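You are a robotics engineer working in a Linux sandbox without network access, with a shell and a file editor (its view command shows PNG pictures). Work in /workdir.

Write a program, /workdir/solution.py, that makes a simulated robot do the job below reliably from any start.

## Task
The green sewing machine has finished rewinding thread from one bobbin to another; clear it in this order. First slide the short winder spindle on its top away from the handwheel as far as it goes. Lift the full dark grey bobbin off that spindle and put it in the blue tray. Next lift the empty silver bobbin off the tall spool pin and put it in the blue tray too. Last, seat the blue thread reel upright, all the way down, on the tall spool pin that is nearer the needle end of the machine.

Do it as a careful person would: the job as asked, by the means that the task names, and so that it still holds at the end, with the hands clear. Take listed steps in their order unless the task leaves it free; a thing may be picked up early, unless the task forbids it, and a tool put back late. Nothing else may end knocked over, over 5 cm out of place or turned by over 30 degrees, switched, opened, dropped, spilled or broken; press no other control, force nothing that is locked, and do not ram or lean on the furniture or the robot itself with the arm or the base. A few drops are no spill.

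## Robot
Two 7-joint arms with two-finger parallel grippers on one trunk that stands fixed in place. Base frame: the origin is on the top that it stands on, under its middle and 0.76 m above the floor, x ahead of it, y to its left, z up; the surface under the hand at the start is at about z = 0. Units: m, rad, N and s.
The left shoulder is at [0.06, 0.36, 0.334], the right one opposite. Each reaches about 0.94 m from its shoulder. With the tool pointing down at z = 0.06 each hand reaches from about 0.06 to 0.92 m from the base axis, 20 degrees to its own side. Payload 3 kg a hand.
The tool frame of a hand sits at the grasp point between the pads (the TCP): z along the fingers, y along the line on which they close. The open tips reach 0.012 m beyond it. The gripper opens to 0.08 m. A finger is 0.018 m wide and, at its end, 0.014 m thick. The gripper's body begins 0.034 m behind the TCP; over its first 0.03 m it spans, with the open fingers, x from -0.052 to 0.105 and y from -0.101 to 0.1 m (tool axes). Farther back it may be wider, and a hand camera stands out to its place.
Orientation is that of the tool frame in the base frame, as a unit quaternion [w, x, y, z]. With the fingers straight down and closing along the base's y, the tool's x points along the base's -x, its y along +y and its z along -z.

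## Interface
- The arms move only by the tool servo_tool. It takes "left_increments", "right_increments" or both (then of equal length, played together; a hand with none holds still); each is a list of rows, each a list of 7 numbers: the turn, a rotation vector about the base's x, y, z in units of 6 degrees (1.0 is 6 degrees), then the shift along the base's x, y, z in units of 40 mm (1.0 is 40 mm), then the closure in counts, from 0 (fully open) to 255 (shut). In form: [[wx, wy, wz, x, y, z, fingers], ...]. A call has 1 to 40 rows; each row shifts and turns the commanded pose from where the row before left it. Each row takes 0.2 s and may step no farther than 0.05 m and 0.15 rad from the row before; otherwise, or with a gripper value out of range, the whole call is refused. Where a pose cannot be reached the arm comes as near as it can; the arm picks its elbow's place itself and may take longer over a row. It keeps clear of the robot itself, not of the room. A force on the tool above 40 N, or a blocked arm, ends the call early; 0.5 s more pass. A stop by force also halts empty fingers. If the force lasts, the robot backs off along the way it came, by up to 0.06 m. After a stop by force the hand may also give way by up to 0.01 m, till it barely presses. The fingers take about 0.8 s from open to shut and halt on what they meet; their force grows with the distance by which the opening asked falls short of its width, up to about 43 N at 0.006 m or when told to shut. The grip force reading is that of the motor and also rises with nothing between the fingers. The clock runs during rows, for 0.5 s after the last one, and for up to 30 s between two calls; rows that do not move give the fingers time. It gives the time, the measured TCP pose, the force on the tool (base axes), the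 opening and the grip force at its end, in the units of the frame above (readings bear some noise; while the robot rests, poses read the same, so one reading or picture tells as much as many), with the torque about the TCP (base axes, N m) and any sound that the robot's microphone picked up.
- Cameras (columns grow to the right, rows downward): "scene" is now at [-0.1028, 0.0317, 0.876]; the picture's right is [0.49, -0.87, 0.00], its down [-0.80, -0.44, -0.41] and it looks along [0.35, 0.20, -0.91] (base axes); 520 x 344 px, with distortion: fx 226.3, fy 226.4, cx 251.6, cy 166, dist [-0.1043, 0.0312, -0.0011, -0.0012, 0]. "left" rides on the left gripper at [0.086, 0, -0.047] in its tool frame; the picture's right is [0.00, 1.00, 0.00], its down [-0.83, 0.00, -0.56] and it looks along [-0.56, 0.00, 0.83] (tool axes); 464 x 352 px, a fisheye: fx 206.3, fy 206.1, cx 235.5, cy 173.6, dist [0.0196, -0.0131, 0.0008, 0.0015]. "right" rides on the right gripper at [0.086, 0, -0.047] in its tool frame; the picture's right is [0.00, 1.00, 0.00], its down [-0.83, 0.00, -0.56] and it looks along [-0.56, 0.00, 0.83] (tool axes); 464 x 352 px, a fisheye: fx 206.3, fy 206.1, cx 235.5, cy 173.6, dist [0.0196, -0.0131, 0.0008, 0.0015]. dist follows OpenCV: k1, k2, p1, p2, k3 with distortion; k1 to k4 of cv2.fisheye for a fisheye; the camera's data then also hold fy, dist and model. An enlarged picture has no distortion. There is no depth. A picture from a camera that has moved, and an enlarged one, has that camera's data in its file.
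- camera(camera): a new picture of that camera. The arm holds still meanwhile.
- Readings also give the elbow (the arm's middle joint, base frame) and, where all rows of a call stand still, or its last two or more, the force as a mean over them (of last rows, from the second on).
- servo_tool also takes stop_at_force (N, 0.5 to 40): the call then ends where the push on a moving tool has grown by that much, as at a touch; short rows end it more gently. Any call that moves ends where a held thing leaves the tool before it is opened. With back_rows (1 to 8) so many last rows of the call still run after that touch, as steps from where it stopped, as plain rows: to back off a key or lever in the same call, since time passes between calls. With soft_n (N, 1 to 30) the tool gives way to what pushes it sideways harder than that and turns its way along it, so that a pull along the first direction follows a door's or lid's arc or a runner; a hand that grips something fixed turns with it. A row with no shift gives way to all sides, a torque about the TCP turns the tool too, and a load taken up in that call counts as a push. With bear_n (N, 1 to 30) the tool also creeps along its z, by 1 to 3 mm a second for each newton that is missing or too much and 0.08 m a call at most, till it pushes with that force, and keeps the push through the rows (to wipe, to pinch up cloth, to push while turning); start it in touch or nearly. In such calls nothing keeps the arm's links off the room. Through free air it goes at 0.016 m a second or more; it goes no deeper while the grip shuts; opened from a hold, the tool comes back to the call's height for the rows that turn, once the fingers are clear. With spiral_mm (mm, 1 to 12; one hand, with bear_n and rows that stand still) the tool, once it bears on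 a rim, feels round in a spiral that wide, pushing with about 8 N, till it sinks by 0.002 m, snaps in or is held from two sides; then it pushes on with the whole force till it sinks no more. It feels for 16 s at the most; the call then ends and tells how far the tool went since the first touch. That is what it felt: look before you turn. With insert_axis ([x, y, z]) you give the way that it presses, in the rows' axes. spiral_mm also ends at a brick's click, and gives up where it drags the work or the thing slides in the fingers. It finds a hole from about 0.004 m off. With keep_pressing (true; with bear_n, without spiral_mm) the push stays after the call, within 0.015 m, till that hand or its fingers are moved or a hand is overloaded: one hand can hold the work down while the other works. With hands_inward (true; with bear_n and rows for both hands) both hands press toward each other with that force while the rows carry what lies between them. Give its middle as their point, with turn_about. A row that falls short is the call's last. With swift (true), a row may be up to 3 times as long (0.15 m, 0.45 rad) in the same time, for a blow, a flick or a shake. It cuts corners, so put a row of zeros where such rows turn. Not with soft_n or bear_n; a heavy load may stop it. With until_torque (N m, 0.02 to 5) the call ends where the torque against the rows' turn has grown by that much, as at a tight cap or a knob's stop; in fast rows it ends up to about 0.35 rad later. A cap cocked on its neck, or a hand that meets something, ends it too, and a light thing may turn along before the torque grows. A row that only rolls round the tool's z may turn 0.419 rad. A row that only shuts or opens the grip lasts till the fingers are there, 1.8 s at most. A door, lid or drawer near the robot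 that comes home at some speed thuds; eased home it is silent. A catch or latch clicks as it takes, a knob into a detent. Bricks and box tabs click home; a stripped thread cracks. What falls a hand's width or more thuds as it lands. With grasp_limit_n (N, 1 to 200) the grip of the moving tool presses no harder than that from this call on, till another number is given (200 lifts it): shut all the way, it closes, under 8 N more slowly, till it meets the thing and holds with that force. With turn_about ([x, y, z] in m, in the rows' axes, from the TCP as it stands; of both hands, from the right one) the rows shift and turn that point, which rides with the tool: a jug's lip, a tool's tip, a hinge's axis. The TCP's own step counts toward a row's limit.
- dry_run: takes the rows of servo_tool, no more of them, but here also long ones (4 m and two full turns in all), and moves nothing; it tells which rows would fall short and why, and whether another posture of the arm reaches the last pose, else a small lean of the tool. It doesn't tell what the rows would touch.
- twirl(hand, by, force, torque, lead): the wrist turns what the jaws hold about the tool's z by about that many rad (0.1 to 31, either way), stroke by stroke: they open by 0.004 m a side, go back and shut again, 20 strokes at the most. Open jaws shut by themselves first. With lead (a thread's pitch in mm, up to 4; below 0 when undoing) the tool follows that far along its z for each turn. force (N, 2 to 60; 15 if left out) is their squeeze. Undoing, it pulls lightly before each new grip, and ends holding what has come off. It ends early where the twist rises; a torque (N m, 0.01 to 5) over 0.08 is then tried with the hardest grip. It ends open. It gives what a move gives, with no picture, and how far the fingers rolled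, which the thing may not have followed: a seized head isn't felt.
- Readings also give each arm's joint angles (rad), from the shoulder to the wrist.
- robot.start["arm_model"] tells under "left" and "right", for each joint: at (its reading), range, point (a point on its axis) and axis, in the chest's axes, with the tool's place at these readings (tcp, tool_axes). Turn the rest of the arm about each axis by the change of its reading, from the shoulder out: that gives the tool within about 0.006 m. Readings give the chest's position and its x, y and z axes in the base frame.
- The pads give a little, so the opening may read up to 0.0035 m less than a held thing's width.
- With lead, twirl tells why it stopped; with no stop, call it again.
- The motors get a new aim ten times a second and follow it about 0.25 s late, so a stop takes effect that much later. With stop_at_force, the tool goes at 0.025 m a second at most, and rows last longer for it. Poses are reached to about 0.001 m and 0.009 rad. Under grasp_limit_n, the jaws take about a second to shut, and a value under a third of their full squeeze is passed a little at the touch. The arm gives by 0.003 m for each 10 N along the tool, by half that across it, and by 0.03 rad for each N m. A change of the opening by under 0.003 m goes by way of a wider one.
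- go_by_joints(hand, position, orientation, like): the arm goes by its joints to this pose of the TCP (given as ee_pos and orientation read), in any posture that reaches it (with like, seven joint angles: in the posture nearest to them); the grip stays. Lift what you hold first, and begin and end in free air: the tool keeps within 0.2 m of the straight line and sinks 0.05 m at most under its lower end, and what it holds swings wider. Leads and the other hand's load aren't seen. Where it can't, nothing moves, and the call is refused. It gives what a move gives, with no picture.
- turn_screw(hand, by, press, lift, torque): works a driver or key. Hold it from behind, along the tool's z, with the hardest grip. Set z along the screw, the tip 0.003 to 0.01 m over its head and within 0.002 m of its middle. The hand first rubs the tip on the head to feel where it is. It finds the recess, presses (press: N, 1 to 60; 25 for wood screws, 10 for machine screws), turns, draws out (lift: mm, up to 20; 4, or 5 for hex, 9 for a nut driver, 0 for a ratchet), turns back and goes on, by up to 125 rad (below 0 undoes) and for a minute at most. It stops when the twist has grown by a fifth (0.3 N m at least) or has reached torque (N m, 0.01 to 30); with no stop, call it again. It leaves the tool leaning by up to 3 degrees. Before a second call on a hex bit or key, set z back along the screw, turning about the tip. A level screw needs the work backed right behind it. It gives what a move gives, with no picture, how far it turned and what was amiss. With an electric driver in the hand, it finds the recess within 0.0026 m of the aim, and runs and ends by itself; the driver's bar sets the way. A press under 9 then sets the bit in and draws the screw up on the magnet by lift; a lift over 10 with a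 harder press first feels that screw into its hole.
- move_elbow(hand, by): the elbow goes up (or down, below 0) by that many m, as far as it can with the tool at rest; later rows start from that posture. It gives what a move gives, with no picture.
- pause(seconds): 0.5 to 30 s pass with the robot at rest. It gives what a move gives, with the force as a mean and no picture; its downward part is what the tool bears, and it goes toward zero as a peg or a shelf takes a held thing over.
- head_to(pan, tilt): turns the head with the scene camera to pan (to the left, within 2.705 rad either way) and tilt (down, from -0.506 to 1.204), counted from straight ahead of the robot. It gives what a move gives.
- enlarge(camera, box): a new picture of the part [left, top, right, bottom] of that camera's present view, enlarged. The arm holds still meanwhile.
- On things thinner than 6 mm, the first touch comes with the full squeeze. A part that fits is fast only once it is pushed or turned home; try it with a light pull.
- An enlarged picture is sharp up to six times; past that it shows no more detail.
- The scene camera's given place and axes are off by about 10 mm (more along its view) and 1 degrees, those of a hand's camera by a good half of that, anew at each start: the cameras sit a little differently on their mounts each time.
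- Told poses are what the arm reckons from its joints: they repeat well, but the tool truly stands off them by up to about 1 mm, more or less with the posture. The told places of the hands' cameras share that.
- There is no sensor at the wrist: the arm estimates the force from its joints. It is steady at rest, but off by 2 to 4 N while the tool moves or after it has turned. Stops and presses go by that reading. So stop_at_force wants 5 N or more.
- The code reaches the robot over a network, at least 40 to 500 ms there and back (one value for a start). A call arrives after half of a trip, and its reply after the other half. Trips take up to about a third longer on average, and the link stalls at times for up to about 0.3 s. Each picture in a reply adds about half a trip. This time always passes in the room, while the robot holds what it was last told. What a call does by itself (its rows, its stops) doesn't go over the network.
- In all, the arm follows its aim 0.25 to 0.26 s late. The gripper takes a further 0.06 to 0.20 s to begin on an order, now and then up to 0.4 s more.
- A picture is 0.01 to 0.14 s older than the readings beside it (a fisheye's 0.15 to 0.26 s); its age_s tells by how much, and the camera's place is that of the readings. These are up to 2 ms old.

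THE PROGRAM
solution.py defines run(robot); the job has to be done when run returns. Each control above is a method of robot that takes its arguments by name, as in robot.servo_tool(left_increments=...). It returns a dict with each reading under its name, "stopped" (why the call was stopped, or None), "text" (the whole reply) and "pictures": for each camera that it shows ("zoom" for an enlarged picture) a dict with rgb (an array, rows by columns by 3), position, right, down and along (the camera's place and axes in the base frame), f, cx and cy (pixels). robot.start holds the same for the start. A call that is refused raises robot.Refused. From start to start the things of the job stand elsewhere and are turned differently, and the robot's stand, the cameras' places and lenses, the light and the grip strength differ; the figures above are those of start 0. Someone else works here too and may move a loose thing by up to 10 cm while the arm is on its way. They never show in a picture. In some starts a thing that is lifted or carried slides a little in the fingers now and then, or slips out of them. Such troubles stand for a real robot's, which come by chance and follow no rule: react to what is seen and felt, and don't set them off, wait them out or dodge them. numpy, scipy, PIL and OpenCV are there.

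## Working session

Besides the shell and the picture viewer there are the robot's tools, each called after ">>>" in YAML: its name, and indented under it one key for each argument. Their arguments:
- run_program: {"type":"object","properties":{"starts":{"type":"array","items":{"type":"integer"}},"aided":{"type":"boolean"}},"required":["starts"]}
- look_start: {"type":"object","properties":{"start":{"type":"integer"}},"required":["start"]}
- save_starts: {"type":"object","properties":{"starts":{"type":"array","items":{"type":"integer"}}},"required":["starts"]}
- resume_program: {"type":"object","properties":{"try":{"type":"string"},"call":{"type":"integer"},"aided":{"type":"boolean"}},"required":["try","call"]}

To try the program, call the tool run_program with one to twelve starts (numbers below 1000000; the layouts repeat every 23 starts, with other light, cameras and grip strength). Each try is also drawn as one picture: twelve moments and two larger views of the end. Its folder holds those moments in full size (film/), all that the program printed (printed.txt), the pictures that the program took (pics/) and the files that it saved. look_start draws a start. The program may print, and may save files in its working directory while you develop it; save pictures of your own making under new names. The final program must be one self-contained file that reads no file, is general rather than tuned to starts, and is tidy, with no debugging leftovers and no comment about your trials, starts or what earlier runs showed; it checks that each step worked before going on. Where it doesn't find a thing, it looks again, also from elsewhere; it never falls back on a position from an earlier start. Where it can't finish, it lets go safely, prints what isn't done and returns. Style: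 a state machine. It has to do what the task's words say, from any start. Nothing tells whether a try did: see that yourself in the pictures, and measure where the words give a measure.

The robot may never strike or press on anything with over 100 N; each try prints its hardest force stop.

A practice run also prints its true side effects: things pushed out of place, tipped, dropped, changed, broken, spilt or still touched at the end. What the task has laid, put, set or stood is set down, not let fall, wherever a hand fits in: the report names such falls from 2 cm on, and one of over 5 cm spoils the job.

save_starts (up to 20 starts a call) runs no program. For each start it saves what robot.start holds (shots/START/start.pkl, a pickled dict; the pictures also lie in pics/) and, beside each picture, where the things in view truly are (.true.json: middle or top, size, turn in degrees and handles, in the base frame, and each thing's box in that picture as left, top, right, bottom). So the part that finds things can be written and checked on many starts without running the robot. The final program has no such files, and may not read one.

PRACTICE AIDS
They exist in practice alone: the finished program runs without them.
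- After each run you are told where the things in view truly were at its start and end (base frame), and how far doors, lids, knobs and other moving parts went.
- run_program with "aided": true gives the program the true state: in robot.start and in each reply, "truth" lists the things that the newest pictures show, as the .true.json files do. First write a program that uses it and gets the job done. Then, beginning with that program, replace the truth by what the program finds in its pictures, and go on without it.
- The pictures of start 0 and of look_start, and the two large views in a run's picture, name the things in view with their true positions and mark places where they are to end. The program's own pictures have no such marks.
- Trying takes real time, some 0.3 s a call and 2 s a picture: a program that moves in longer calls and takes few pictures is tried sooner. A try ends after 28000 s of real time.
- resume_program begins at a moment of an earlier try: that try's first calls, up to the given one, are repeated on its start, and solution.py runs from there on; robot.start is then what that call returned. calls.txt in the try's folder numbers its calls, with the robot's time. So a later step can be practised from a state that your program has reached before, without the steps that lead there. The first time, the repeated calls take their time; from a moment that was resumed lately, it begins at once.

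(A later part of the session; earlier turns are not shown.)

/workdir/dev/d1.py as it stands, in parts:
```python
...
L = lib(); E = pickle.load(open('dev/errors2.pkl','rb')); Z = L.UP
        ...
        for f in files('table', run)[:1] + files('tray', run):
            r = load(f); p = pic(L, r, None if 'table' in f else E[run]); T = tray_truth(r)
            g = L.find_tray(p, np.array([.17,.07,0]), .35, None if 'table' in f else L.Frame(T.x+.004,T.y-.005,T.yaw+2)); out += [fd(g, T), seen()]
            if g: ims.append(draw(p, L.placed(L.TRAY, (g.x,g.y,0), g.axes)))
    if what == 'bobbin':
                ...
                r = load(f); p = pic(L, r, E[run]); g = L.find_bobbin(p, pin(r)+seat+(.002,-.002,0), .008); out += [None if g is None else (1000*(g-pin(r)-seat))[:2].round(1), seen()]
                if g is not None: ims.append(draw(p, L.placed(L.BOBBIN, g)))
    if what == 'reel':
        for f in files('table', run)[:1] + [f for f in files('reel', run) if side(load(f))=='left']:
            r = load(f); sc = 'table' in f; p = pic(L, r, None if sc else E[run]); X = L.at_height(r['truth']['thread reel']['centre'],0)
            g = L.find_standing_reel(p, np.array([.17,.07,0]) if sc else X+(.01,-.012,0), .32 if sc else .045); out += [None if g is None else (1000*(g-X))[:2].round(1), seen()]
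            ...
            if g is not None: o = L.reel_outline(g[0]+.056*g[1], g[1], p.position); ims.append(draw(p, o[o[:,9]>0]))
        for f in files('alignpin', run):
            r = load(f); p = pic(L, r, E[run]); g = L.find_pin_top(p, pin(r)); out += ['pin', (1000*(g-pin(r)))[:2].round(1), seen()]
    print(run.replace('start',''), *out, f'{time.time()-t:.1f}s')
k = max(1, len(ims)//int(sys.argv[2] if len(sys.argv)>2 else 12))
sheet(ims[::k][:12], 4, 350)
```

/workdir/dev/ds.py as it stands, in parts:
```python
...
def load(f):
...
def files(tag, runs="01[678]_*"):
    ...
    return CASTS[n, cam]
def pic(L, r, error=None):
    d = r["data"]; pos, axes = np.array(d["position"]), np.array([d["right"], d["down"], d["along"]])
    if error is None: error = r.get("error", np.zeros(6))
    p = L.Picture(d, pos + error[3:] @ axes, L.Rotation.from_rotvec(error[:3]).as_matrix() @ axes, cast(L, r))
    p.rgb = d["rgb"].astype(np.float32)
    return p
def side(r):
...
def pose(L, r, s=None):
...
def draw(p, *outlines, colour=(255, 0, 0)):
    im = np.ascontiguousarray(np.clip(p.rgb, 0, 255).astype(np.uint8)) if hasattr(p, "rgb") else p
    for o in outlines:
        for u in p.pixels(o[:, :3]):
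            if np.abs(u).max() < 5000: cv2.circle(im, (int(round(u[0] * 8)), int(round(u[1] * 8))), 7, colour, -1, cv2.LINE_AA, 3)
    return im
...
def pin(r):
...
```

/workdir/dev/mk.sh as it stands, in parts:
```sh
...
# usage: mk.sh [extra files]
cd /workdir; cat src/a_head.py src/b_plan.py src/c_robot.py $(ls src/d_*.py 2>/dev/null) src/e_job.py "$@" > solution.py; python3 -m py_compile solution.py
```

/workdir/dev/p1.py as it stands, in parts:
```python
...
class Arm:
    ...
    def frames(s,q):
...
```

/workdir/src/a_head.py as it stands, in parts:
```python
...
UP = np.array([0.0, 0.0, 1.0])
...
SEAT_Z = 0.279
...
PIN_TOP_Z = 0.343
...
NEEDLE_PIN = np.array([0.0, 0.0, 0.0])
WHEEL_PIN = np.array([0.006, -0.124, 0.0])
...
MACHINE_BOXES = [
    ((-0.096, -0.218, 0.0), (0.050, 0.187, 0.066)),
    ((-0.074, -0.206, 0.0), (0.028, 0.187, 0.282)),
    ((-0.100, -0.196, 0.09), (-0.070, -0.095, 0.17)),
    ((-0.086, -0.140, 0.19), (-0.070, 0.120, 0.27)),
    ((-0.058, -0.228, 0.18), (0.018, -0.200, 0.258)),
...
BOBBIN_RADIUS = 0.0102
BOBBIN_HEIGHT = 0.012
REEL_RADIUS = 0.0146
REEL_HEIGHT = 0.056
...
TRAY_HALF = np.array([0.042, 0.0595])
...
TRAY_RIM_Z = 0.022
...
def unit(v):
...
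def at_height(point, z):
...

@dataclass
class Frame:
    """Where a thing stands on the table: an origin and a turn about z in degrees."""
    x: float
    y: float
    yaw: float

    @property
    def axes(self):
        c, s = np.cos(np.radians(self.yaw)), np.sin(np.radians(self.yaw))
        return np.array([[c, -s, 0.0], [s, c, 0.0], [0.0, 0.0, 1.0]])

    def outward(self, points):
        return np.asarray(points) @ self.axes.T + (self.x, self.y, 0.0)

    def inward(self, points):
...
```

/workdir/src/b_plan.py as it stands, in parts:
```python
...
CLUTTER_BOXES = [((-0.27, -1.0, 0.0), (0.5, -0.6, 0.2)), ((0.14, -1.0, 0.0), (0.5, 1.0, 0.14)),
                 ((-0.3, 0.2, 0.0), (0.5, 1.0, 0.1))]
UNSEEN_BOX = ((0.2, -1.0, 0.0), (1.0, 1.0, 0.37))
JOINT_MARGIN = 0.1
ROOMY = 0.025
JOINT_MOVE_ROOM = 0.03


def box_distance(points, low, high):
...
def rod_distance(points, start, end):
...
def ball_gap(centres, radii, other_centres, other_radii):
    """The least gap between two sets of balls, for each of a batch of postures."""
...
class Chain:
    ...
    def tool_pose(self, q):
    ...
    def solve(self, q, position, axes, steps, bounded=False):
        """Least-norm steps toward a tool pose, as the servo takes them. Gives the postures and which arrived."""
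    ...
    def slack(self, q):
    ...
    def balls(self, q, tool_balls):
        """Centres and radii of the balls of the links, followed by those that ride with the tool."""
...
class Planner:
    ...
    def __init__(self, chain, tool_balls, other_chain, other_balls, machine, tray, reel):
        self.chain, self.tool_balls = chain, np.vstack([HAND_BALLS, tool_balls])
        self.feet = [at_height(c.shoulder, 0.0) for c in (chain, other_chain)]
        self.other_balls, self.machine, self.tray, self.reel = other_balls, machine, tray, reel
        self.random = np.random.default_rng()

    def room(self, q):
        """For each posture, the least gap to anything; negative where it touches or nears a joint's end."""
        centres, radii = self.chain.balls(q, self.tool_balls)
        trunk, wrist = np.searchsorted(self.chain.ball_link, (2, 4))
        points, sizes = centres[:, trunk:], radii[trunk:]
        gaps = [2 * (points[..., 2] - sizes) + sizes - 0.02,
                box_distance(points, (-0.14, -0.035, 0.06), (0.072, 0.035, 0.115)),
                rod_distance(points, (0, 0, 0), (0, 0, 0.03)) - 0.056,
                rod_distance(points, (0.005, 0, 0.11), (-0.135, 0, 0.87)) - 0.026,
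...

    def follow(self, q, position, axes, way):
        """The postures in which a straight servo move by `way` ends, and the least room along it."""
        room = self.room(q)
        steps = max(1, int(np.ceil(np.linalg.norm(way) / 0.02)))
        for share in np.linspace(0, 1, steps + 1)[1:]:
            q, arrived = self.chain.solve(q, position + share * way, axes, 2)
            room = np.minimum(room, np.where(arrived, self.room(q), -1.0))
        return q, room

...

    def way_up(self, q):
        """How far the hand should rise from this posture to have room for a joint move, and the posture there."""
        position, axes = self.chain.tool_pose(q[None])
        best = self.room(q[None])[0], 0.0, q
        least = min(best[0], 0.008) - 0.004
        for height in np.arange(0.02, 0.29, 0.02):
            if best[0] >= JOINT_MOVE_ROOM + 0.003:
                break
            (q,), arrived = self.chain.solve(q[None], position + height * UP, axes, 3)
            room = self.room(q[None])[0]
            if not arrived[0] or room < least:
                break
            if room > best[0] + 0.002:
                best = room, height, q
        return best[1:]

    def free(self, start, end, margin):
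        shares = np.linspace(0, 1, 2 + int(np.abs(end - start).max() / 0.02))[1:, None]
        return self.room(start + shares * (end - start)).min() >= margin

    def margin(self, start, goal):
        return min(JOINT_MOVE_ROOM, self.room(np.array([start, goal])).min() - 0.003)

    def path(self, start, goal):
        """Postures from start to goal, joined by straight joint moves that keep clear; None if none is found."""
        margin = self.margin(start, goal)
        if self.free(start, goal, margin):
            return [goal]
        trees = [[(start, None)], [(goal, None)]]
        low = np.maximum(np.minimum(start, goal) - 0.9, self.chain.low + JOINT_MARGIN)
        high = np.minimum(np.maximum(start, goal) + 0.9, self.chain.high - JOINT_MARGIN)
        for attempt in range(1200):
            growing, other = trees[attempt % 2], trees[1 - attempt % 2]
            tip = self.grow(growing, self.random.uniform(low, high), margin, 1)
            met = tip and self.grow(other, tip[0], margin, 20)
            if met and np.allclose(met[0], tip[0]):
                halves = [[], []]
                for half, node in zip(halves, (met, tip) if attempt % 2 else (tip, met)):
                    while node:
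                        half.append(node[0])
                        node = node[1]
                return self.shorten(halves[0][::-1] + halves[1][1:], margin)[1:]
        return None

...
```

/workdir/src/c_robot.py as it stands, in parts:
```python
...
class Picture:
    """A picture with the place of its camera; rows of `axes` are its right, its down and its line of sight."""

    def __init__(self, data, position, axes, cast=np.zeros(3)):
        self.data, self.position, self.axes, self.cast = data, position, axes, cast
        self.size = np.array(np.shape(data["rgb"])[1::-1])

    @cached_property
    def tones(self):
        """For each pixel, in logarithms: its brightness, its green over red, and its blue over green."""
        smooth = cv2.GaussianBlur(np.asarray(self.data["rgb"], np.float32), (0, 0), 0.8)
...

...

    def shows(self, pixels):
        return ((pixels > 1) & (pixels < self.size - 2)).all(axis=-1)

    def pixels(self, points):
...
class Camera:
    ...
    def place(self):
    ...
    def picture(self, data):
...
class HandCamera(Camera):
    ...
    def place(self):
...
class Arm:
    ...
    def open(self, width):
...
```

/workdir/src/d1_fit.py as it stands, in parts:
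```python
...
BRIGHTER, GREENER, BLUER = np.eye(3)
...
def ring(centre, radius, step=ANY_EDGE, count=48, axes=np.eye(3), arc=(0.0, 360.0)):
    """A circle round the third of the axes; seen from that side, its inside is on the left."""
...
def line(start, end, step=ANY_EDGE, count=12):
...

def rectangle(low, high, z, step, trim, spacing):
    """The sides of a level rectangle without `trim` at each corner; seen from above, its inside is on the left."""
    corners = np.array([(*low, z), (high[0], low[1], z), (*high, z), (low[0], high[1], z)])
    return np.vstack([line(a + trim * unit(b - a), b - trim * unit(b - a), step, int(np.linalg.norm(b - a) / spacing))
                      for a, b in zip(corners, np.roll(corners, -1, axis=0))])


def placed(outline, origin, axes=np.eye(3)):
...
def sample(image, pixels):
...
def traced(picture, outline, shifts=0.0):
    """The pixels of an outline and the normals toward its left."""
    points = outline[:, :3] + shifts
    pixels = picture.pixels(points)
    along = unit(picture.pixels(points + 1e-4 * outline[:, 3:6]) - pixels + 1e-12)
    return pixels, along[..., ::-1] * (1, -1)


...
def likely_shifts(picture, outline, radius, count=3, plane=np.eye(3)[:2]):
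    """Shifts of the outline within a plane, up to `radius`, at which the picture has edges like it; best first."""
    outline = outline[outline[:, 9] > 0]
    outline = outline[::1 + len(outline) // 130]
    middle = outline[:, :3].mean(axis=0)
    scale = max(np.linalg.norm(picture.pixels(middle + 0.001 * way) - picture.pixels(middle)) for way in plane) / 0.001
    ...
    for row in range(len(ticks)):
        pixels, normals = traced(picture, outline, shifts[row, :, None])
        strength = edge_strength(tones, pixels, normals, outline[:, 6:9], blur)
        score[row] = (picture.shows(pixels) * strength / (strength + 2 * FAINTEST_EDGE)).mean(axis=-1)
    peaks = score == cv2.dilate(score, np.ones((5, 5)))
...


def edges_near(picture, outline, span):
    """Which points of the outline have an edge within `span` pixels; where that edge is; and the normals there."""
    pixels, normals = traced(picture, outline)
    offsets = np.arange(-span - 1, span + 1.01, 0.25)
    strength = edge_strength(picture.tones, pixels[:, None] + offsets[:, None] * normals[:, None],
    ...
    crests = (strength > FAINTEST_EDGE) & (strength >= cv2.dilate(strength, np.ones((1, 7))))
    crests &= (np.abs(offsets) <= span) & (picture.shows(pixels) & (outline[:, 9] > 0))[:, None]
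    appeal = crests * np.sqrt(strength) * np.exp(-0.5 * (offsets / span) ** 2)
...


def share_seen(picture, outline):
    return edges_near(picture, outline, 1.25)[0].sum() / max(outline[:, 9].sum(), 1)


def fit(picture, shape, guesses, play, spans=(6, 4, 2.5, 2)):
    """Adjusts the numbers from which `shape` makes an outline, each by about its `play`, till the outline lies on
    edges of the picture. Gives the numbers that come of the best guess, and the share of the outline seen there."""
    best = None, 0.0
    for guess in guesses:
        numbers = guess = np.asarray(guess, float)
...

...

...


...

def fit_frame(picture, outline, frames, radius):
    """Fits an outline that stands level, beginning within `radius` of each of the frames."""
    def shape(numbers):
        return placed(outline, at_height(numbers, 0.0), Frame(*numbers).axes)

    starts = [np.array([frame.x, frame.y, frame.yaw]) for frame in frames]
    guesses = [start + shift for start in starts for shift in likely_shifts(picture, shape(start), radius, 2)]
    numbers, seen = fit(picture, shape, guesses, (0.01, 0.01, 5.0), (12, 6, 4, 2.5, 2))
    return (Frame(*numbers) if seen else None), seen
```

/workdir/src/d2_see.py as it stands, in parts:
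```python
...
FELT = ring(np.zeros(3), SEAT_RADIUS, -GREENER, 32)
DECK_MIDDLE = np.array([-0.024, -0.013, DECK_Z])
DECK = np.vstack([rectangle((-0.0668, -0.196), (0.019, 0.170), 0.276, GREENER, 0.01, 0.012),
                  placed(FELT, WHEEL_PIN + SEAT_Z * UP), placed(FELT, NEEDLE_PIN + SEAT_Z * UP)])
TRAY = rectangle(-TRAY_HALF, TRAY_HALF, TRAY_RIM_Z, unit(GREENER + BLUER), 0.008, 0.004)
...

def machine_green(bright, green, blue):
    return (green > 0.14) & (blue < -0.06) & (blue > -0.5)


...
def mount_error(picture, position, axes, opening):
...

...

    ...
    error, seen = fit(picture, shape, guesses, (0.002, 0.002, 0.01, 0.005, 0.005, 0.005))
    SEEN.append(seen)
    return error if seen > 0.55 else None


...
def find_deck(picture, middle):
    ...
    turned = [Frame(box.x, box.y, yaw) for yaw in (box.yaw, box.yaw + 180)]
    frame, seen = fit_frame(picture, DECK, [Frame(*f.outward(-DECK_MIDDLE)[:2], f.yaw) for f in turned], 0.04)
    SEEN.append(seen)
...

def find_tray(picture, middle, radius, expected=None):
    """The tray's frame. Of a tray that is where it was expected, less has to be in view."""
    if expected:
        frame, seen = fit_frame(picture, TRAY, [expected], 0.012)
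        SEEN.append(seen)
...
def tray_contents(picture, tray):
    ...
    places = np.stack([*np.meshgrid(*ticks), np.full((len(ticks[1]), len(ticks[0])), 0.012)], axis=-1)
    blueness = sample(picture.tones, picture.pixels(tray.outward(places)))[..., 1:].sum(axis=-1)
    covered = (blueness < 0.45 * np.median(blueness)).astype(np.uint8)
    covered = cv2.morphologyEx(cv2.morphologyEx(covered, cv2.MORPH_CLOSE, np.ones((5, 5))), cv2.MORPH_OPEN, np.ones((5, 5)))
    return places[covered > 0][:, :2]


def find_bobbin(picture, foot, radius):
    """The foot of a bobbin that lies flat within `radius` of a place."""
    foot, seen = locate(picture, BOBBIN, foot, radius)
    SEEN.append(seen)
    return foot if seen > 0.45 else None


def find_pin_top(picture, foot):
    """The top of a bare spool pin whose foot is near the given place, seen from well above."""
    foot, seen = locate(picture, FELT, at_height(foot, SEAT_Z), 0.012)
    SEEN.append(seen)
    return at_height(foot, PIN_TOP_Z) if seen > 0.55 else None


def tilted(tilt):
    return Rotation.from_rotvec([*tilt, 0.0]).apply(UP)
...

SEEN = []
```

```bash
cd /workdir && python3 - <<'EOF'
s = open('src/c_robot.py').read()
s = s.replace('''    """A picture with the place of its camera; rows of `axes` are its right, its down and its line of sight."""

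    def __init__(self, data, position, axes, cast=np.zeros(3)):
        self.data, self.position, self.axes, self.cast = data, position, axes, cast
''', '''    """A picture with the place of its camera; rows of `axes` are its right, its down and its line of sight.
    `hand` is the hand that stands in the way, if any: its position, axes and opening, and whether it holds a thing."""

    def __init__(self, data, position, axes, cast=np.zeros(3), hand=None):
        self.data, self.position, self.axes, self.cast, self.hand = data, position, axes, cast, hand
''')
s = s.replace('''    def shows(self, pixels):
        return ((pixels > 1) & (pixels < self.size - 2)).all(axis=-1)
''', '''    def shows(self, points):
        pixels = self.pixels(points)
        shown = ((pixels > 1) & (pixels < self.size - 2)).all(axis=-1)
        if self.hand:
            position, axes, opening, loaded = self.hand
            eye, rays = (self.position - position) @ axes, (points - self.position) @ axes
            for face in (-0.01, 0.01):
                _, y, z = np.moveaxis(eye + rays * (face - eye[0]) / np.minimum(rays[..., :1], -1e-6), -1, 0)
                out = np.abs(y) - opening / 2
                finger = (z < 0.012 + 0.008 * loaded) & (out < 0.016 - 0.6 * np.minimum(z + 0.003, 0.0))
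                shown &= ~(finger & (loaded | (out > -0.001))) & (z > -0.034)
        return shown
''')
open('src/c_robot.py','w').write(s)

s = open('src/d1_fit.py').read()
s = s.replace('''    """The pixels of an outline and the normals toward its left."""
    points = outline[:, :3] + shifts
    pixels = picture.pixels(points)
    along = unit(picture.pixels(points + 1e-4 * outline[:, 3:6]) - pixels + 1e-12)
    return pixels, along[..., ::-1] * (1, -1)''', '''    """The pixels of an outline, the normals toward its left, and which of its points are in view."""
    points = outline[:, :3] + shifts
    pixels = picture.pixels(points)
    along = unit(picture.pixels(points + 1e-4 * outline[:, 3:6]) - pixels + 1e-12)
    return pixels, along[..., ::-1] * (1, -1), picture.shows(points) & (outline[:, 9] > 0)''')
s = s.replace('''        pixels, normals = traced(picture, outline, shifts[row, :, None])''', '''        pixels, normals, shown = traced(picture, outline, shifts[row, :, None])''')
s = s.replace("(picture.shows(pixels) * strength /", "(shown * strength /")
s = s.replace("    pixels, normals = traced(picture, outline)\n", "    pixels, normals, shown = traced(picture, outline)\n")
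s = s.replace("& (picture.shows(pixels) & (outline[:, 9] > 0))[:, None]", "& shown[:, None]")
s = s.replace('''def share_seen(picture, outline):
    return edges_near(picture, outline, 1.25)[0].sum() / max(outline[:, 9].sum(), 1)''', '''def share_seen(picture, outline):
    """The share of the outline in view that has an edge under it. At least half of the outline counts as in view."""
    in_view = max(traced(picture, outline)[2].sum(), outline[:, 9].sum() / 2, 1)
    return edges_near(picture, outline, 1.5)[0].sum() / in_view''')
s = s.replace('''    pixels = picture.pixels(points)
    mask = colour(*np.moveaxis(sample(picture.tones, pixels), -1, 0)) & picture.shows(pixels)
    count, labels''', '''    mask = colour(*np.moveaxis(sample(picture.tones, picture.pixels(points)), -1, 0)) & picture.shows(points)
    _, labels''')
s = s.replace('''def fit_frame(picture, outline, frames, radius):
    """Fits an outline that stands level, beginning within `radius` of each of the frames."""
    def shape(numbers):
        return placed(outline, at_height(numbers, 0.0), Frame(*numbers).axes)
''', '''def fit_frame(picture, outline, frames, radius):
    """Fits a thing that stands level, beginning within `radius` of each of the frames. `outline` gives its outline
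    for an eye's place, both in the thing's own frame."""
    def shape(numbers):
        frame = Frame(*numbers)
        return placed(outline(frame.inward(picture.position)), at_height(numbers, 0.0), frame.axes)
''')
s = s.replace('''def rectangle(low, high, z, step, trim, spacing):
    """The sides of a level rectangle without `trim` at each corner; seen from above, its inside is on the left."""
    corners = np.array([(*low, z), (high[0], low[1], z), (*high, z), (low[0], high[1], z)])
    return np.vstack([line(a + trim * unit(b - a), b - trim * unit(b - a), step, int(np.linalg.norm(b - a) / spacing))
                      for a, b in zip(corners, np.roll(corners, -1, axis=0))])
''', '''def rectangle(half, z, step):
    """The sides of a level rectangle without its corners; seen from above, its inside is on the left."""
    corners = np.c_[np.array([(-1, -1), (1, -1), (1, 1), (-1, 1)]) * half, np.full(4, z)]
    return np.vstack([line(0.9 * a + 0.1 * b, 0.1 * a + 0.9 * b, step, 22)
                      for a, b in zip(corners, np.roll(corners, -1, axis=0))])
''')
s = s.replace("    outline = outline[::1 + len(outline) // 130]\n", "    outline = outline[::1 + len(outline) // (130 if radius < 0.1 else 36)]\n")
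open('src/d1_fit.py','w').write(s)

s = open('src/d2_see.py').read()
a = s.index("DECK = np.vstack"); b = s.index("def machine_green")
s = s[:a] + '''DECK_EDGES = [((-0.0668, 0.16), (-0.0668, -0.19), 30), ((-0.06, -0.196), (0.012, -0.196), 8),
              ((0.019, -0.19), (0.019, 0.1), 26), ((0.008, 0.17), (-0.06, 0.17), 8)]
DECK = np.vstack([line((*start, 0.276), (*end, 0.276), GREENER, count) for start, end, count in DECK_EDGES]
                 + [placed(FELT, pin + SEAT_Z * UP) for pin in (WHEEL_PIN, NEEDLE_PIN)])
TRAY_RIM = rectangle(TRAY_HALF, TRAY_RIM_Z - 0.001, unit(GREENER + BLUER))
TRAY_FOOT = rectangle(TRAY_HALF - 0.003, 0.001, unit(GREENER + BLUER))
# The upper flange of a bobbin that lies flat: its rim, and one of its six windows.
BOBBIN_RIM = ring(BOBBIN_HEIGHT * UP, BOBBIN_RADIUS)
BOBBIN_WINDOW = placed(np.vstack([ring(np.zeros(3), 0.0084, count=4, arc=(-20, 20)),
                                  ring(np.zeros(3), 0.0053, count=2, arc=(-14, 14)),
                                  line((0.0055, 0.0019, 0), (0.0074, 0.003, 0), count=2),
                                  line((0.0055, -0.0019, 0), (0.0074, -0.003, 0), count=2)]), BOBBIN_HEIGHT * UP)
BOBBIN_WINDOWS = np.vstack([placed(BOBBIN_WINDOW, np.zeros(3), Frame(0, 0, yaw).axes) for yaw in range(0, 360, 60)])


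''' + s[b:]
s = s.replace("fit_frame(picture, DECK, [", "fit_frame(picture, lambda eye: DECK, [")
s = s.replace("fit_frame(picture, TRAY, ", "fit_frame(picture, tray_outline, ")
s = s.replace('''def find_tray(picture''', '''def tray_outline(eye):
    """On each side the rim or the foot, whichever the eye sees farther out."""
    rim_cast = eye + (TRAY_RIM[:, :3] - eye) * (eye[2] / (eye[2] - TRAY_RIM[:, 2:3]))
    outward = np.cross(TRAY_RIM[:, 3:6], UP)
    return np.where(((rim_cast - TRAY_FOOT[:, :3]) * outward).sum(axis=1, keepdims=True) > 0, TRAY_RIM, TRAY_FOOT)


def find_tray(picture''')
s = s.replace('''    blueness = sample(picture.tones, picture.pixels(tray.outward(places)))[..., 1:].sum(axis=-1)
    covered = (blueness < 0.45 * np.median(blueness)).astype(np.uint8)
    covered = cv2.morphologyEx(cv2.morphologyEx(covered, cv2.MORPH_CLOSE, np.ones((5, 5))), cv2.MORPH_OPEN, np.ones((5, 5)))
''', '''    blueness = sample(picture.tones, picture.pixels(tray.outward(places)))[..., 1:].sum(axis=-1)
    covered = (blueness < 0.5 * np.percentile(blueness, 60)).astype(np.uint8)
    for operation in (cv2.MORPH_CLOSE, cv2.MORPH_OPEN):
        covered = cv2.morphologyEx(covered, operation, np.ones((5, 5)))
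''')
a = s.index("def find_bobbin"); b = s.index("def find_pin_top")
s = s[:a] + '''def find_bobbin(picture, foot, radius):
    """The foot of a bobbin that lies flat within `radius` of a place. Its windows tell it from other round things."""
    def shape(numbers):
        return placed(np.vstack([BOBBIN_RIM, BOBBIN_WINDOWS]), at_height(numbers, foot[2]), Frame(*numbers).axes)

    guesses = [np.r_[(foot + shift)[:2], yaw] for yaw in range(0, 60, 15)
               for shift in likely_shifts(picture, shape(np.r_[foot[:2], yaw]), radius, 2)]
    numbers, seen = fit(picture, shape, guesses, (0.002, 0.002, 8.0), (4, 2.5, 2))
    SEEN.append(seen); SEEN.append(share_seen(picture, shape(numbers)[len(BOBBIN_RIM):])); LAST[:] = [shape(numbers)]
    if seen > 0.5 and share_seen(picture, shape(numbers)[len(BOBBIN_RIM):]) > 0.4:
        return at_height(numbers, foot[2])
    return None


''' + s[b:]
s = s.replace('''    SEEN.append(seen)
    return at_height(foot, 0.0) if seen > 0.65 else None''', '''    SEEN.append(share_seen(picture, shape(foot)[:72]))
    return at_height(foot, 0.0) if seen and share_seen(picture, shape(foot)[:72]) > 0.7 else None''')
s = s.replace("SEEN = []", "SEEN = []\nLAST = []")
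open('src/d2_see.py','w').write(s)

s = open('dev/ds.py').read()
s = s.replace("def pic(L, r, error=None):", "def pic(L, r, error=None, hand=False):")
s = s.replace('''    p.rgb = d["rgb"].astype''', '''    if hand and pos[2] < .8:
        w = r["readings"][side(r) + "_gripper_width"]; p.hand = (*pose(L, r), w, bool(r["readings"][side(r) + "_grasp_force"] > 8 and w > .007))
    p.rgb = d["rgb"].astype''')
s = s.replace("        for u in p.pixels(o[:, :3]):", "        for u in p.pixels(o[p.shows(o[:, :3]) & (o[:, 9] > 0), :3]):")
open('dev/ds.py','w').write(s)
s = open('dev/d1.py').read()
s = s.replace("p = pic(L, r, None if 'table' in f else E[run]); T", "p = pic(L, r, None if 'table' in f else E[run], True); T")
s = s.replace("L.placed(L.TRAY, ", "L.placed(L.tray_outline(g.inward(p.position)), ").replace("L.placed(L.BOBBIN, g)", "L.LAST[0]")
s = s.replace("p = pic(L, r, None if sc else E[run])", "p = pic(L, r, None if sc else E[run], True)")
s = s.replace("    if what == 'reel':", """        for f in files('alignpin', run):
            r = load(f); L.find_bobbin(pic(L, r, E[run]), pin(r)+.279*Z, .008); out += ['bare', seen()]
        r = load(files('lifted', run)[0]); L.find_bobbin(pic(L, r, E[run], True), pin(r)+L.WINDER_ENGAGED+(0,.011,.281), .008); out += ['winder', seen()]
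    if what == 'reel':""")
open('dev/d1.py','w').write(s)
EOF
for w in machine bobbin held tray; do echo == $w; OPENBLAS_NUM_THREADS=1 python3 dev/d1.py $w | sed -n '2~2p'; cp view/m.png view/$w.png; done
```

```text
== machine
016_2 [-32. -14.] [ 2.4 -1.4 -0.2] [0.84] [ 1.5 -1.7 -0.1] [0.75] 1.3s
016_7 [-21. -15.] [-2.   0.4 -0.1] [0.84] [-1.   0.1 -0. ] [0.79] 1.3s
017_2 [-32. -14.] [ 2.1 -1.3  0. ] [0.87] [ 1.3 -1.6 -0. ] [0.74] 1.3s
017_5 [-21. -12.] [-1.8  1.1  0.4] [0.78] [-1.1  0.9  0.1] [0.75] 1.8s
018_11 [-20.  -5.] [-2.5 -2.  -0.5] [0.86] [-0.9 -1.8 -0.6] [0.78] 1.4s
018_19 [-20. -12.] [-1.5 -1.5 -0.3] [0.91] [-1.2 -1.  -0.2] [0.82] 1.3s
018_4 [-12. -26.] [ 0.9  0.2 -0.4] [0.82] [ 1.2 -0.7 -0.4] [0.79] 1.4s
018_8 [-15. -17.] [ 0.2 -1.9 -0.4] [0.81] [ 0.9 -2.  -0.4] [0.76] 1.5s
== bobbin
== held
016_2 0.0s
016_7 (array([-0. ,  0.3, -0. ]), array([-0.1, -0.5])) [0.93 0.97] (array([-1.5,  0.6,  0. ]), array([-2.9, -0.1])) [0.92 0.97] pin [-0.8  0.8] [1.] 4.8s
017_2 (array([ 0.1,  0.1, -0.3]), array([0.1, 0.2])) [0.92 0.95] (array([ 0. , -0.9,  0.4]), array([-0.4,  0.2])) [0.97 0.98] pin [ 1.2 -1.5] [1.] 4.4s
017_5 (array([1. , 1.6, 0.4]), array([-2.1, -1.4])) [0.89 0.97] (array([-1.7,  0.2,  0.4]), array([ 1.9, -0.7])) [0.93 0.96] (array([ 0.2,  0.9, -0.4]), array([-0.3, -0.5])) [0.97 0.95] (array([-0.4,  1.1, -0.5]), array([ 0.3, -0.5])) [0.94 0.97] pin [-0.6  1.9] [1.] 6.8s
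018_11 (array([ 0.2,  0.2, -0.1]), array([ 0.1, -0.2])) [0.97 0.98] (array([-1. , -0.3,  0.1]), array([0.3, 0.3])) [0.93 0.96] pin [-1.5 -1.1] [1.] 3.2s
018_19 (array([ 0.1, -0.6, -0.4]), array([-0.1,  0.1])) [0.99 0.98] (array([-0.1, -0.6, -0. ]), array([-0. , -0.2])) [1.   0.98] pin [-1.  -0.9] [1.] 3.1s
018_4 (array([-0.9, -1.3, -0.8]), array([0.1, 0.4])) [0.99 0.94] (array([-2.6, -0. , -0.9]), array([-2.1, -0.1])) [1.   0.99] pin [ 1.2 -0.1] [1.] 3.3s
018_8 (array([ 0.3, -0.9, -0.3]), array([-0.3,  0.4])) [0.99 0.97] (array([ 1.3, -0.8, -0.1]), array([-0.5,  0.5])) [0.97 0.98] pin [ 0.8 -1. ] [1.] 3.9s
== tray
016_2 [-5.5  2.6  0.8] [1.] [0.5 0.7 0.7] [0.91] [0.7 0.8 0.6] [0.85] [1.  0.7 1.3] [0.59] [1.3 1.5 1.1] [0.68] 1.4s
016_7 [4.9 9.2 0.9] [1.] [1.3 2.4 0.6] [0.95] [1.2 1.7 0.3] [0.86] [1.3 3.1 0.7] [0.64] [1.5 2.7 0.5] [0.73] 1.2s
017_2 [-5.5  2.5  0.7] [1.] [0.5 1.1 1.3] [0.91] [0.8 1.1 1. ] [0.83] [1.9 1.2 1.9] [0.59] [1.7 1.6 1.3] [0.68] 1.1s
017_5 [ 4.6 -3.   0.8] [1.] [2.8 2.8 1.4] [0.86] [1.5 1.7 1.2] [0.85] [2.4 3.6 2.1] [0.64] [2.2 3.5 0.9] [0.68] 1.5s
018_11 [-1.6  7.5  0.6] [0.81] [-2.   1.7  0.2] [0.82] [-1.2  1.5 -0.3] [0.94] [-1.8  2.8  0.4] [0.55] [-0.3  1.7  0.1] [0.7] 1.6s
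018_19 [-8.2  6.  -0.3] [0.95] [-0.9  1.7  0.3] [0.82] [-1.3  1.4 -0.1] [0.78] [ 1.5  2.7 -0.2] [0.77] [ 1.1  2.5 -0. ] [0.86] 1.5s
018_4 [  6.7 -12.2  -0.8] [1.] [1.1 0.2 0.9] [0.86] [0.2 0.1 0.2] [0.92] [1.6 0.6 1.3] [0.57] [1.1 0.9 1.4] [0.68] 1.5s
018_8 [ 7.3 -5.5  0.1] [1.] [0.9 1.1 0.6] [0.84] [0.8 1.3 0.5] [0.84] [0.7 2.  0.8] [0.59] [0.6 2.  0. ] [0.7] 1.7sTraceback (most recent call last):
  File "/workdir/dev/d1.py", line 29, in <module>
    r = load(files('lifted', run)[0]); L.find_bobbin(pic(L, r, E[run], True), pin(r)+L.WINDER_ENGAGED+(0,.011,.281), .008); out += ['winder', seen()]
                                       ~~~~~~~~~~~~~^^^^^^^^^^^^^^^^^^^^^^^^^^^^^^^^^^^^^^^^^^^^^^^^^^^^^^^^^^^^^^^^^^^^^^
  File "/workdir/dev/_lib.py", line 859, in find_bobbin
    SEEN.append(seen); SEEN.append(share_seen(picture, shape(numbers)[len(BOBBIN_RIM):])); LAST[:] = [shape(numbers)]
                                                       ~~~~~^^^^^^^^^
  File "/workdir/dev/_lib.py", line 854, in shape
    return placed(np.vstack([BOBBIN_RIM, BOBBIN_WINDOWS]), at_height(numbers, foot[2]), Frame(*numbers).axes)
                                                           ~~~~~~~~~^^^^^^^^^^^^^^^^^^
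  File "/workdir/dev/_lib.py", line 71, in at_height
    return np.array([point[0], point[1], z])
                     ~~~~~^^^
TypeError: 'NoneType' object is not subscriptable
```

```bash
cd /workdir && python3 - <<'EOF'
s = open('src/d1_fit.py').read()
s = s.replace("    best = None, 0.0\n", "    best = np.asarray(guesses[0], float), 0.0\n")
s = s.replace("    return (Frame(*numbers) if seen else None), seen", "    return Frame(*numbers), seen")
open('src/d1_fit.py','w').write(s)
s = open('src/d2_see.py').read()
s = s.replace("if seen and share_seen(", "if share_seen(")
open('src/d2_see.py','w').write(s)
EOF
for w in bobbin; do echo == $w; OPENBLAS_NUM_THREADS=1 python3 dev/d1.py $w | sed -n '1~2p'; cp view/m.png view/$w.png; done; python3 -c "
import cv2, numpy as np
a=cv2.imread('view/tray.png'); b=cv2.imread('view/bobbin.png'); cv2.imwrite('view/m.png', np.vstack([a[:a.shape[0]*2//3], b[:352]]))"
```

```text
== bobbin
016_0 [-0.4 -0.1] [0.95 0.93] [-0.4 -0.4] [0.93 0.87] [ 0.7 -1.1] [0.7  0.63] [ 0.7 -1.2] [0.74 0.67] winder [0. 0.] 3.4s
016_5 [0.6 1.1] [0.88 0.8 ] [0.6 0.8] [0.87 0.8 ] [-0.3  1.7] [0.66 0.63] [-0.4  1.3] [0.64 0.58] winder [0.26 0.13] 3.3s
017_0 [-0.3  0.1] [0.94 0.92] [-0.2  0.1] [0.93 0.87] [ 0.6 -0.9] [0.72 0.68] [ 0.1 -0.6] [0.76 0.73] bare [0.41 0.03] winder [0.02 0.  ] 3.9s
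017_21 [0.  0.2] [0.92 0.88] [-0.1  0.3] [0.89 0.83] [0.5 0.5] [0.65 0.62] [0.2 0.1] [0.68 0.6 ] bare [0.47 0.05] winder [0. 0.] 3.8s
018_10 [0.5 0.7] [0.92 0.88] [0.6 0.6] [0.88 0.8 ] [-0.9  1.2] [0.69 0.62] [-1.3  1. ] [0.69 0.57] bare [0.4  0.02] winder [0.5  0.23] 5.2s
018_12 [ 0.9 -0.5] [0.88 0.82] [ 0.5 -0. ] [0.87 0.8 ] [0.9 0.2] [0.55 0.5 ] [ 0.6 -0.4] [0.68 0.58] bare [0.42 0.  ] winder [0.11 0.  ] 5.5s
018_3 [-0.5 -0.3] [0.89 0.8 ] [-0.3  0.2] [0.88 0.8 ] [-0.4  0.5] [0.52 0.45] [-0.6  0.6] [0.66 0.52] winder [0.3  0.13] 3.5s
018_6 [-0.2 -1.3] [0.88 0.8 ] [-0.3 -0.5] [0.87 0.78] [ 0.6 -0.9] [0.55 0.53] [-0.3 -0.8] [0.64 0.48] winder [0.31 0.1 ] 3.9s
```

View /workdir/view/m.png

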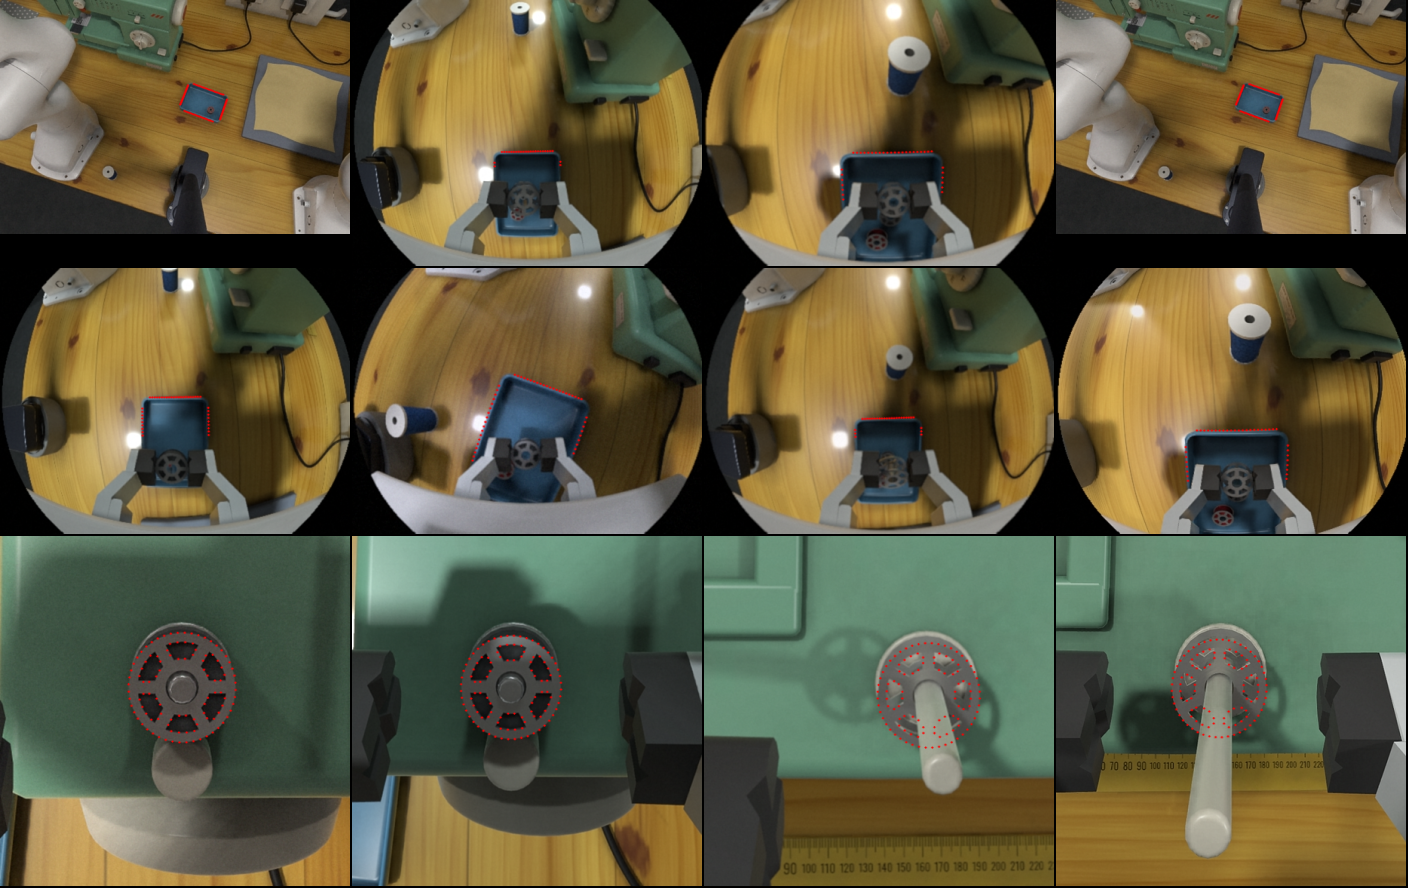

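```bash
cd /workdir && cp -r src dev/src_v1 && python3 - <<'EOF'
s = open('src/b_plan.py').read()
a = s.index("    def room(self, q):"); b = s.index("    def follow(self")
s = s[:a] + '''    def gaps(self, q):
        """For each posture, the least gap to the things in the room, and that to the robot itself.
        The second is also negative near a joint's end."""
        centres, radii = self.chain.balls(q, self.tool_balls)
        trunk, wrist = np.searchsorted(self.chain.ball_link, (2, 4))
        points, sizes = centres[:, trunk:], radii[trunk:]
        robot = [box_distance(points, (-0.14, -0.035, 0.06), (0.072, 0.035, 0.115)),
                 rod_distance(points, (0, 0, 0), (0, 0, 0.03)) - 0.056,
                 rod_distance(points, (0.005, 0, 0.11), (-0.135, 0, 0.87)) - 0.026,
                 np.linalg.norm(points - (-0.12, 0, 0.9), axis=-1) - 0.11]
        for foot in self.feet:
            robot.append(box_distance(points - foot, (-0.155, -0.096, 0.0), (0.03, 0.096, 0.022)))
            robot.append(box_distance(points - foot, (-0.135, -0.072, 0.0), (0.0, 0.072, 0.1)))
            robot.append(rod_distance(points - foot, (0, 0, -0.05), (0, 0, 0.17)) - 0.093)
        things = [2 * (points[..., 2] - sizes) + sizes - self.table_gap]
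        if self.machine:
            local = self.machine.inward(points)
            things += [box_distance(local, low, high) for low, high in MACHINE_BOXES + CLUTTER_BOXES]
            things += [rod_distance(local, pin, pin + PIN_TOP_Z * UP) for pin in (NEEDLE_PIN, WHEEL_PIN)]
        else:
            things.append(box_distance(points, *UNSEEN_BOX))
        if self.tray:
            things.append(box_distance(self.tray.inward(points), np.r_[-TRAY_HALF, 0], np.r_[TRAY_HALF, TRAY_RIM_Z])
                          + 0.01)
        if self.reel:
            ends = [self.reel.middle + side * (REEL_HEIGHT / 2 - 0.008) * self.reel.axis for side in (-1, 1)]
            things.append(rod_distance(points, *ends) - REEL_RADIUS - 0.003)
        return np.c_[(np.min(things, axis=0) - sizes).min(axis=1),
                     np.min([(np.min(robot, axis=0) - sizes).min(axis=1),
                             ball_gap(centres[:, wrist:], radii[wrist:], centres[:, :trunk], radii[:trunk]) - 0.005,
                             ball_gap(points, sizes, *self.other_balls) - 0.018,
                             0.2 * (self.chain.slack(q) - JOINT_MARGIN / 2)], axis=0)]

    def room(self, q):
        return self.gaps(q).min(axis=1)

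''' + s[b:]
s = s.replace("        self.random = np.random.default_rng()\n", "        self.table_gap = 0.02\n        self.random = np.random.default_rng()\n")
a = s.index("    def way_up(self"); b = s.index("    def path(self")
s = s[:a] + '''    def way_up(self, q):
        """How far the hand should rise from this posture to have room for a joint move, and the posture there."""
        def worth(gaps):
            return np.minimum(gaps, JOINT_MOVE_GAPS + 0.003).sum()

        position, axes = self.chain.tool_pose(q[None])
        gaps = self.gaps(q[None])[0]
        best, least = (worth(gaps), 0.0, q), np.minimum(gaps, 0.008) - 0.004
        for height in np.arange(0.02, 0.29, 0.02):
            (q,), arrived = self.chain.solve(q[None], position + height * UP, axes, 3)
            gaps = self.gaps(q[None])[0]
            if not arrived[0] or (gaps < least).any():
                break
            if worth(gaps) > best[0] + 0.002:
                best = worth(gaps), height, q
        return best[1:]

    def free(self, start, end, margin):
        shares = np.linspace(0, 1, 2 + int(np.abs(end - start).max() / 0.02))[1:, None]
        return (self.gaps(start + shares * (end - start)) >= margin).all()

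    def margin(self, start, goal):
        return np.minimum(JOINT_MOVE_GAPS, self.gaps(np.array([start, goal])).min(axis=0) - 0.003)

''' + s[b:]
s = s.replace("JOINT_MOVE_ROOM = 0.03\n", "JOINT_MOVE_GAPS = np.array([0.03, 0.015])\n")
s = s.replace("range(1200)", "range(700)")
open('src/b_plan.py','w').write(s)

s = open('src/a_head.py').read()
s += '''

@dataclass
class Reel:
    middle: np.ndarray
    axis: np.ndarray

    @property
    def upright(self):
        return self.axis[2] > 0.7

    @property
    def foot(self):
        return self.middle - REEL_HEIGHT / 2 * self.axis
'''
open('src/a_head.py','w').write(s)
EOF
sed -n '/^class Link/,$p' src/c_robot.py | head -70; grep -n "slid \|relaxed\|heard" runs/018_*/log.txt | cut -c1-170 | head -24
```

```text
class Link:
    """The robot, with its newest readings."""

    def __init__(self, robot):
        self.robot, self.readings = robot, dict(robot.start)

    def call(self, name, **arguments):
        try:
            reply = getattr(self.robot, name)(**arguments)
        except self.robot.Refused as refusal:
            raise Refusal(f"{name} was refused: {refusal}") from None
        self.readings.update(reply)
        return reply


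class Camera:
    """One camera. `error` is how it sits off its told place: a turn and a shift in its own axes."""

    def __init__(self, link, name):
        self.link, self.name, self.error = link, name, np.zeros(6)
        self.lens = link.readings["pictures"][name]
        self.cast = Picture(self.lens, *self.told(self.lens)).colour_cast()

    @staticmethod
    def told(data):
        return np.array(data["position"]), np.array([data["right"], data["down"], data["along"]])

    def place(self):
        return self.told(self.lens)

    def picture(self, data):
        position, axes = self.told(data)
        turn = Rotation.from_rotvec(self.error[:3]).as_matrix()
        return Picture(data, position + self.error[3:] @ axes, turn @ axes, self.cast)

    def wide(self):
        self.lens = self.link.call("camera", camera=self.name)["pictures"][self.name]
        return self.picture(self.lens)

    def zoom(self, point, span):
        """An enlarged picture that shows what lies within `span` of the point."""
        view = Picture(self.lens, *self.place())
        size = view.size
        half = np.clip(view.data["f"] * span / np.linalg.norm(point - view.position), size[0] / 12, size[1] / 2 - 1)
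        half = np.array([half, half]) if self.name != "scene" else half * size / size[1]
        middle = np.clip(view.pixels(point), half, size - half)
        box = [int(edge) for edge in np.r_[middle - half, middle + half]]
        return self.picture(self.link.call("enlarge", camera=self.name, box=box)["pictures"]["zoom"])


class HandCamera(Camera):
    def __init__(self, arm):
        super().__init__(arm.link, arm.side)
        position, axes = self.told(self.lens)
        self.arm, self.mount, self.mount_axes = arm, (position - arm.position) @ arm.axes, axes @ arm.axes
        self.calibrated = False

    def place(self):
        return self.arm.position + self.arm.axes @ self.mount, self.mount_axes @ self.arm.axes.T


class Arm:
    """An arm with its hand. `load` names what the fingers hold."""

    def __init__(self, link, side):
        self.link, self.side, self.closure, self.load = link, side, 0, None
        self.chain = Chain(link.readings, side)
        self.camera = HandCamera(self)

    def reading(self, name):
runs/018_start10/log.txt:10:    servo_tool t 36.4 stopped stopped in row 11 (left hand): the force on the tool changed by as much as was asked; the commanded pose now lie
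runs/018_start10/log.txt:11:[36.4] slid [ 0.0001  0.0111 -0.0002] stopped True F[0.5, -1.3, -1.2] w0.0195/0.0801
runs/018_start10/log.txt:12:[37.4] relaxed [ 0.0001  0.0111 -0.0002] F[0.0, -1.2, -1.2] w0.0195/0.0801
runs/018_start11/log.txt:10:    servo_tool t 36.8 stopped stopped in row 11 (left hand): the force on the tool changed by as much as was asked; the commanded pose now lie
runs/018_start11/log.txt:11:[36.8] slid [-0.0003  0.0113  0.0004] stopped True F[-0.6, -0.1, 0.7] w0.0195/0.0799
runs/018_start11/log.txt:12:[37.9] relaxed [-0.0003  0.0114  0.0004] F[-0.5, 0.3, 0.8] w0.0195/0.0799
runs/018_start12/log.txt:10:    servo_tool t 49.1 stopped None {'heard': 'click'}
runs/018_start12/log.txt:11:[49.1] slid [-0.0001  0.0116  0.0003] stopped False F[3.5, -5.8, 0.3] w0.0197/0.0801
runs/018_start12/log.txt:12:[50.4] relaxed [-0.0001  0.0116  0.0004] F[3.5, -5.6, 0.0] w0.0197/0.0801
runs/018_start19/log.txt:10:    servo_tool t 36.9 stopped stopped in row 11 (left hand): the force on the tool changed by as much as was asked; the commanded pose now lie
runs/018_start19/log.txt:11:[36.9] slid [0.0001 0.0114 0.    ] stopped True F[-0.4, -1.0, -1.5] w0.0196/0.08
runs/018_start19/log.txt:12:[37.9] relaxed [0.     0.0114 0.    ] F[-0.6, -0.6, -1.4] w0.0196/0.08
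runs/018_start3/log.txt:10:    servo_tool t 42.5 stopped stopped in row 11 (left hand): the force on the tool changed by as much as was asked; the commanded pose now lies
runs/018_start3/log.txt:11:[42.5] slid [0.0002 0.0116 0.0001] stopped True F[-0.2, -1.0, -1.2] w0.0194/0.08
runs/018_start3/log.txt:12:[43.6] relaxed [0.0002 0.0116 0.    ] F[0.0, -0.9, -1.2] w0.0194/0.08
runs/018_start4/log.txt:10:    servo_tool t 51.1 stopped None {'heard': 'click'}
runs/018_start4/log.txt:11:[51.1] slid [0.0001 0.0115 0.0001] stopped False F[2.9, -6.0, -0.9] w0.0195/0.0799
runs/018_start4/log.txt:12:[52.6] relaxed [0.0003 0.0116 0.0003] F[1.6, -8.4, -1.0] w0.0195/0.0799
runs/018_start6/log.txt:10:    servo_tool t 37.5 stopped stopped in row 11 (left hand): the force on the tool changed by as much as was asked; the commanded pose now lies
runs/018_start6/log.txt:11:[37.5] slid [ 0.0004  0.0114 -0.0002] stopped True F[1.0, -1.8, -0.9] w0.0195/0.08
runs/018_start6/log.txt:12:[38.6] relaxed [ 0.0004  0.0114 -0.0002] F[1.0, -1.7, -0.9] w0.0195/0.08
runs/018_start8/log.txt:10:    servo_tool t 49.1 stopped None {'heard': 'click'}
runs/018_start8/log.txt:11:[49.1] slid [-0.0002  0.0114  0.0001] stopped False F[-0.3, -5.6, 0.3] w0.0196/0.0801
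runs/018_start8/log.txt:12:[50.4] relaxed [-0.0002  0.0114  0.0002] F[-0.2, -5.7, 0.2] w0.0196/0.0801
```

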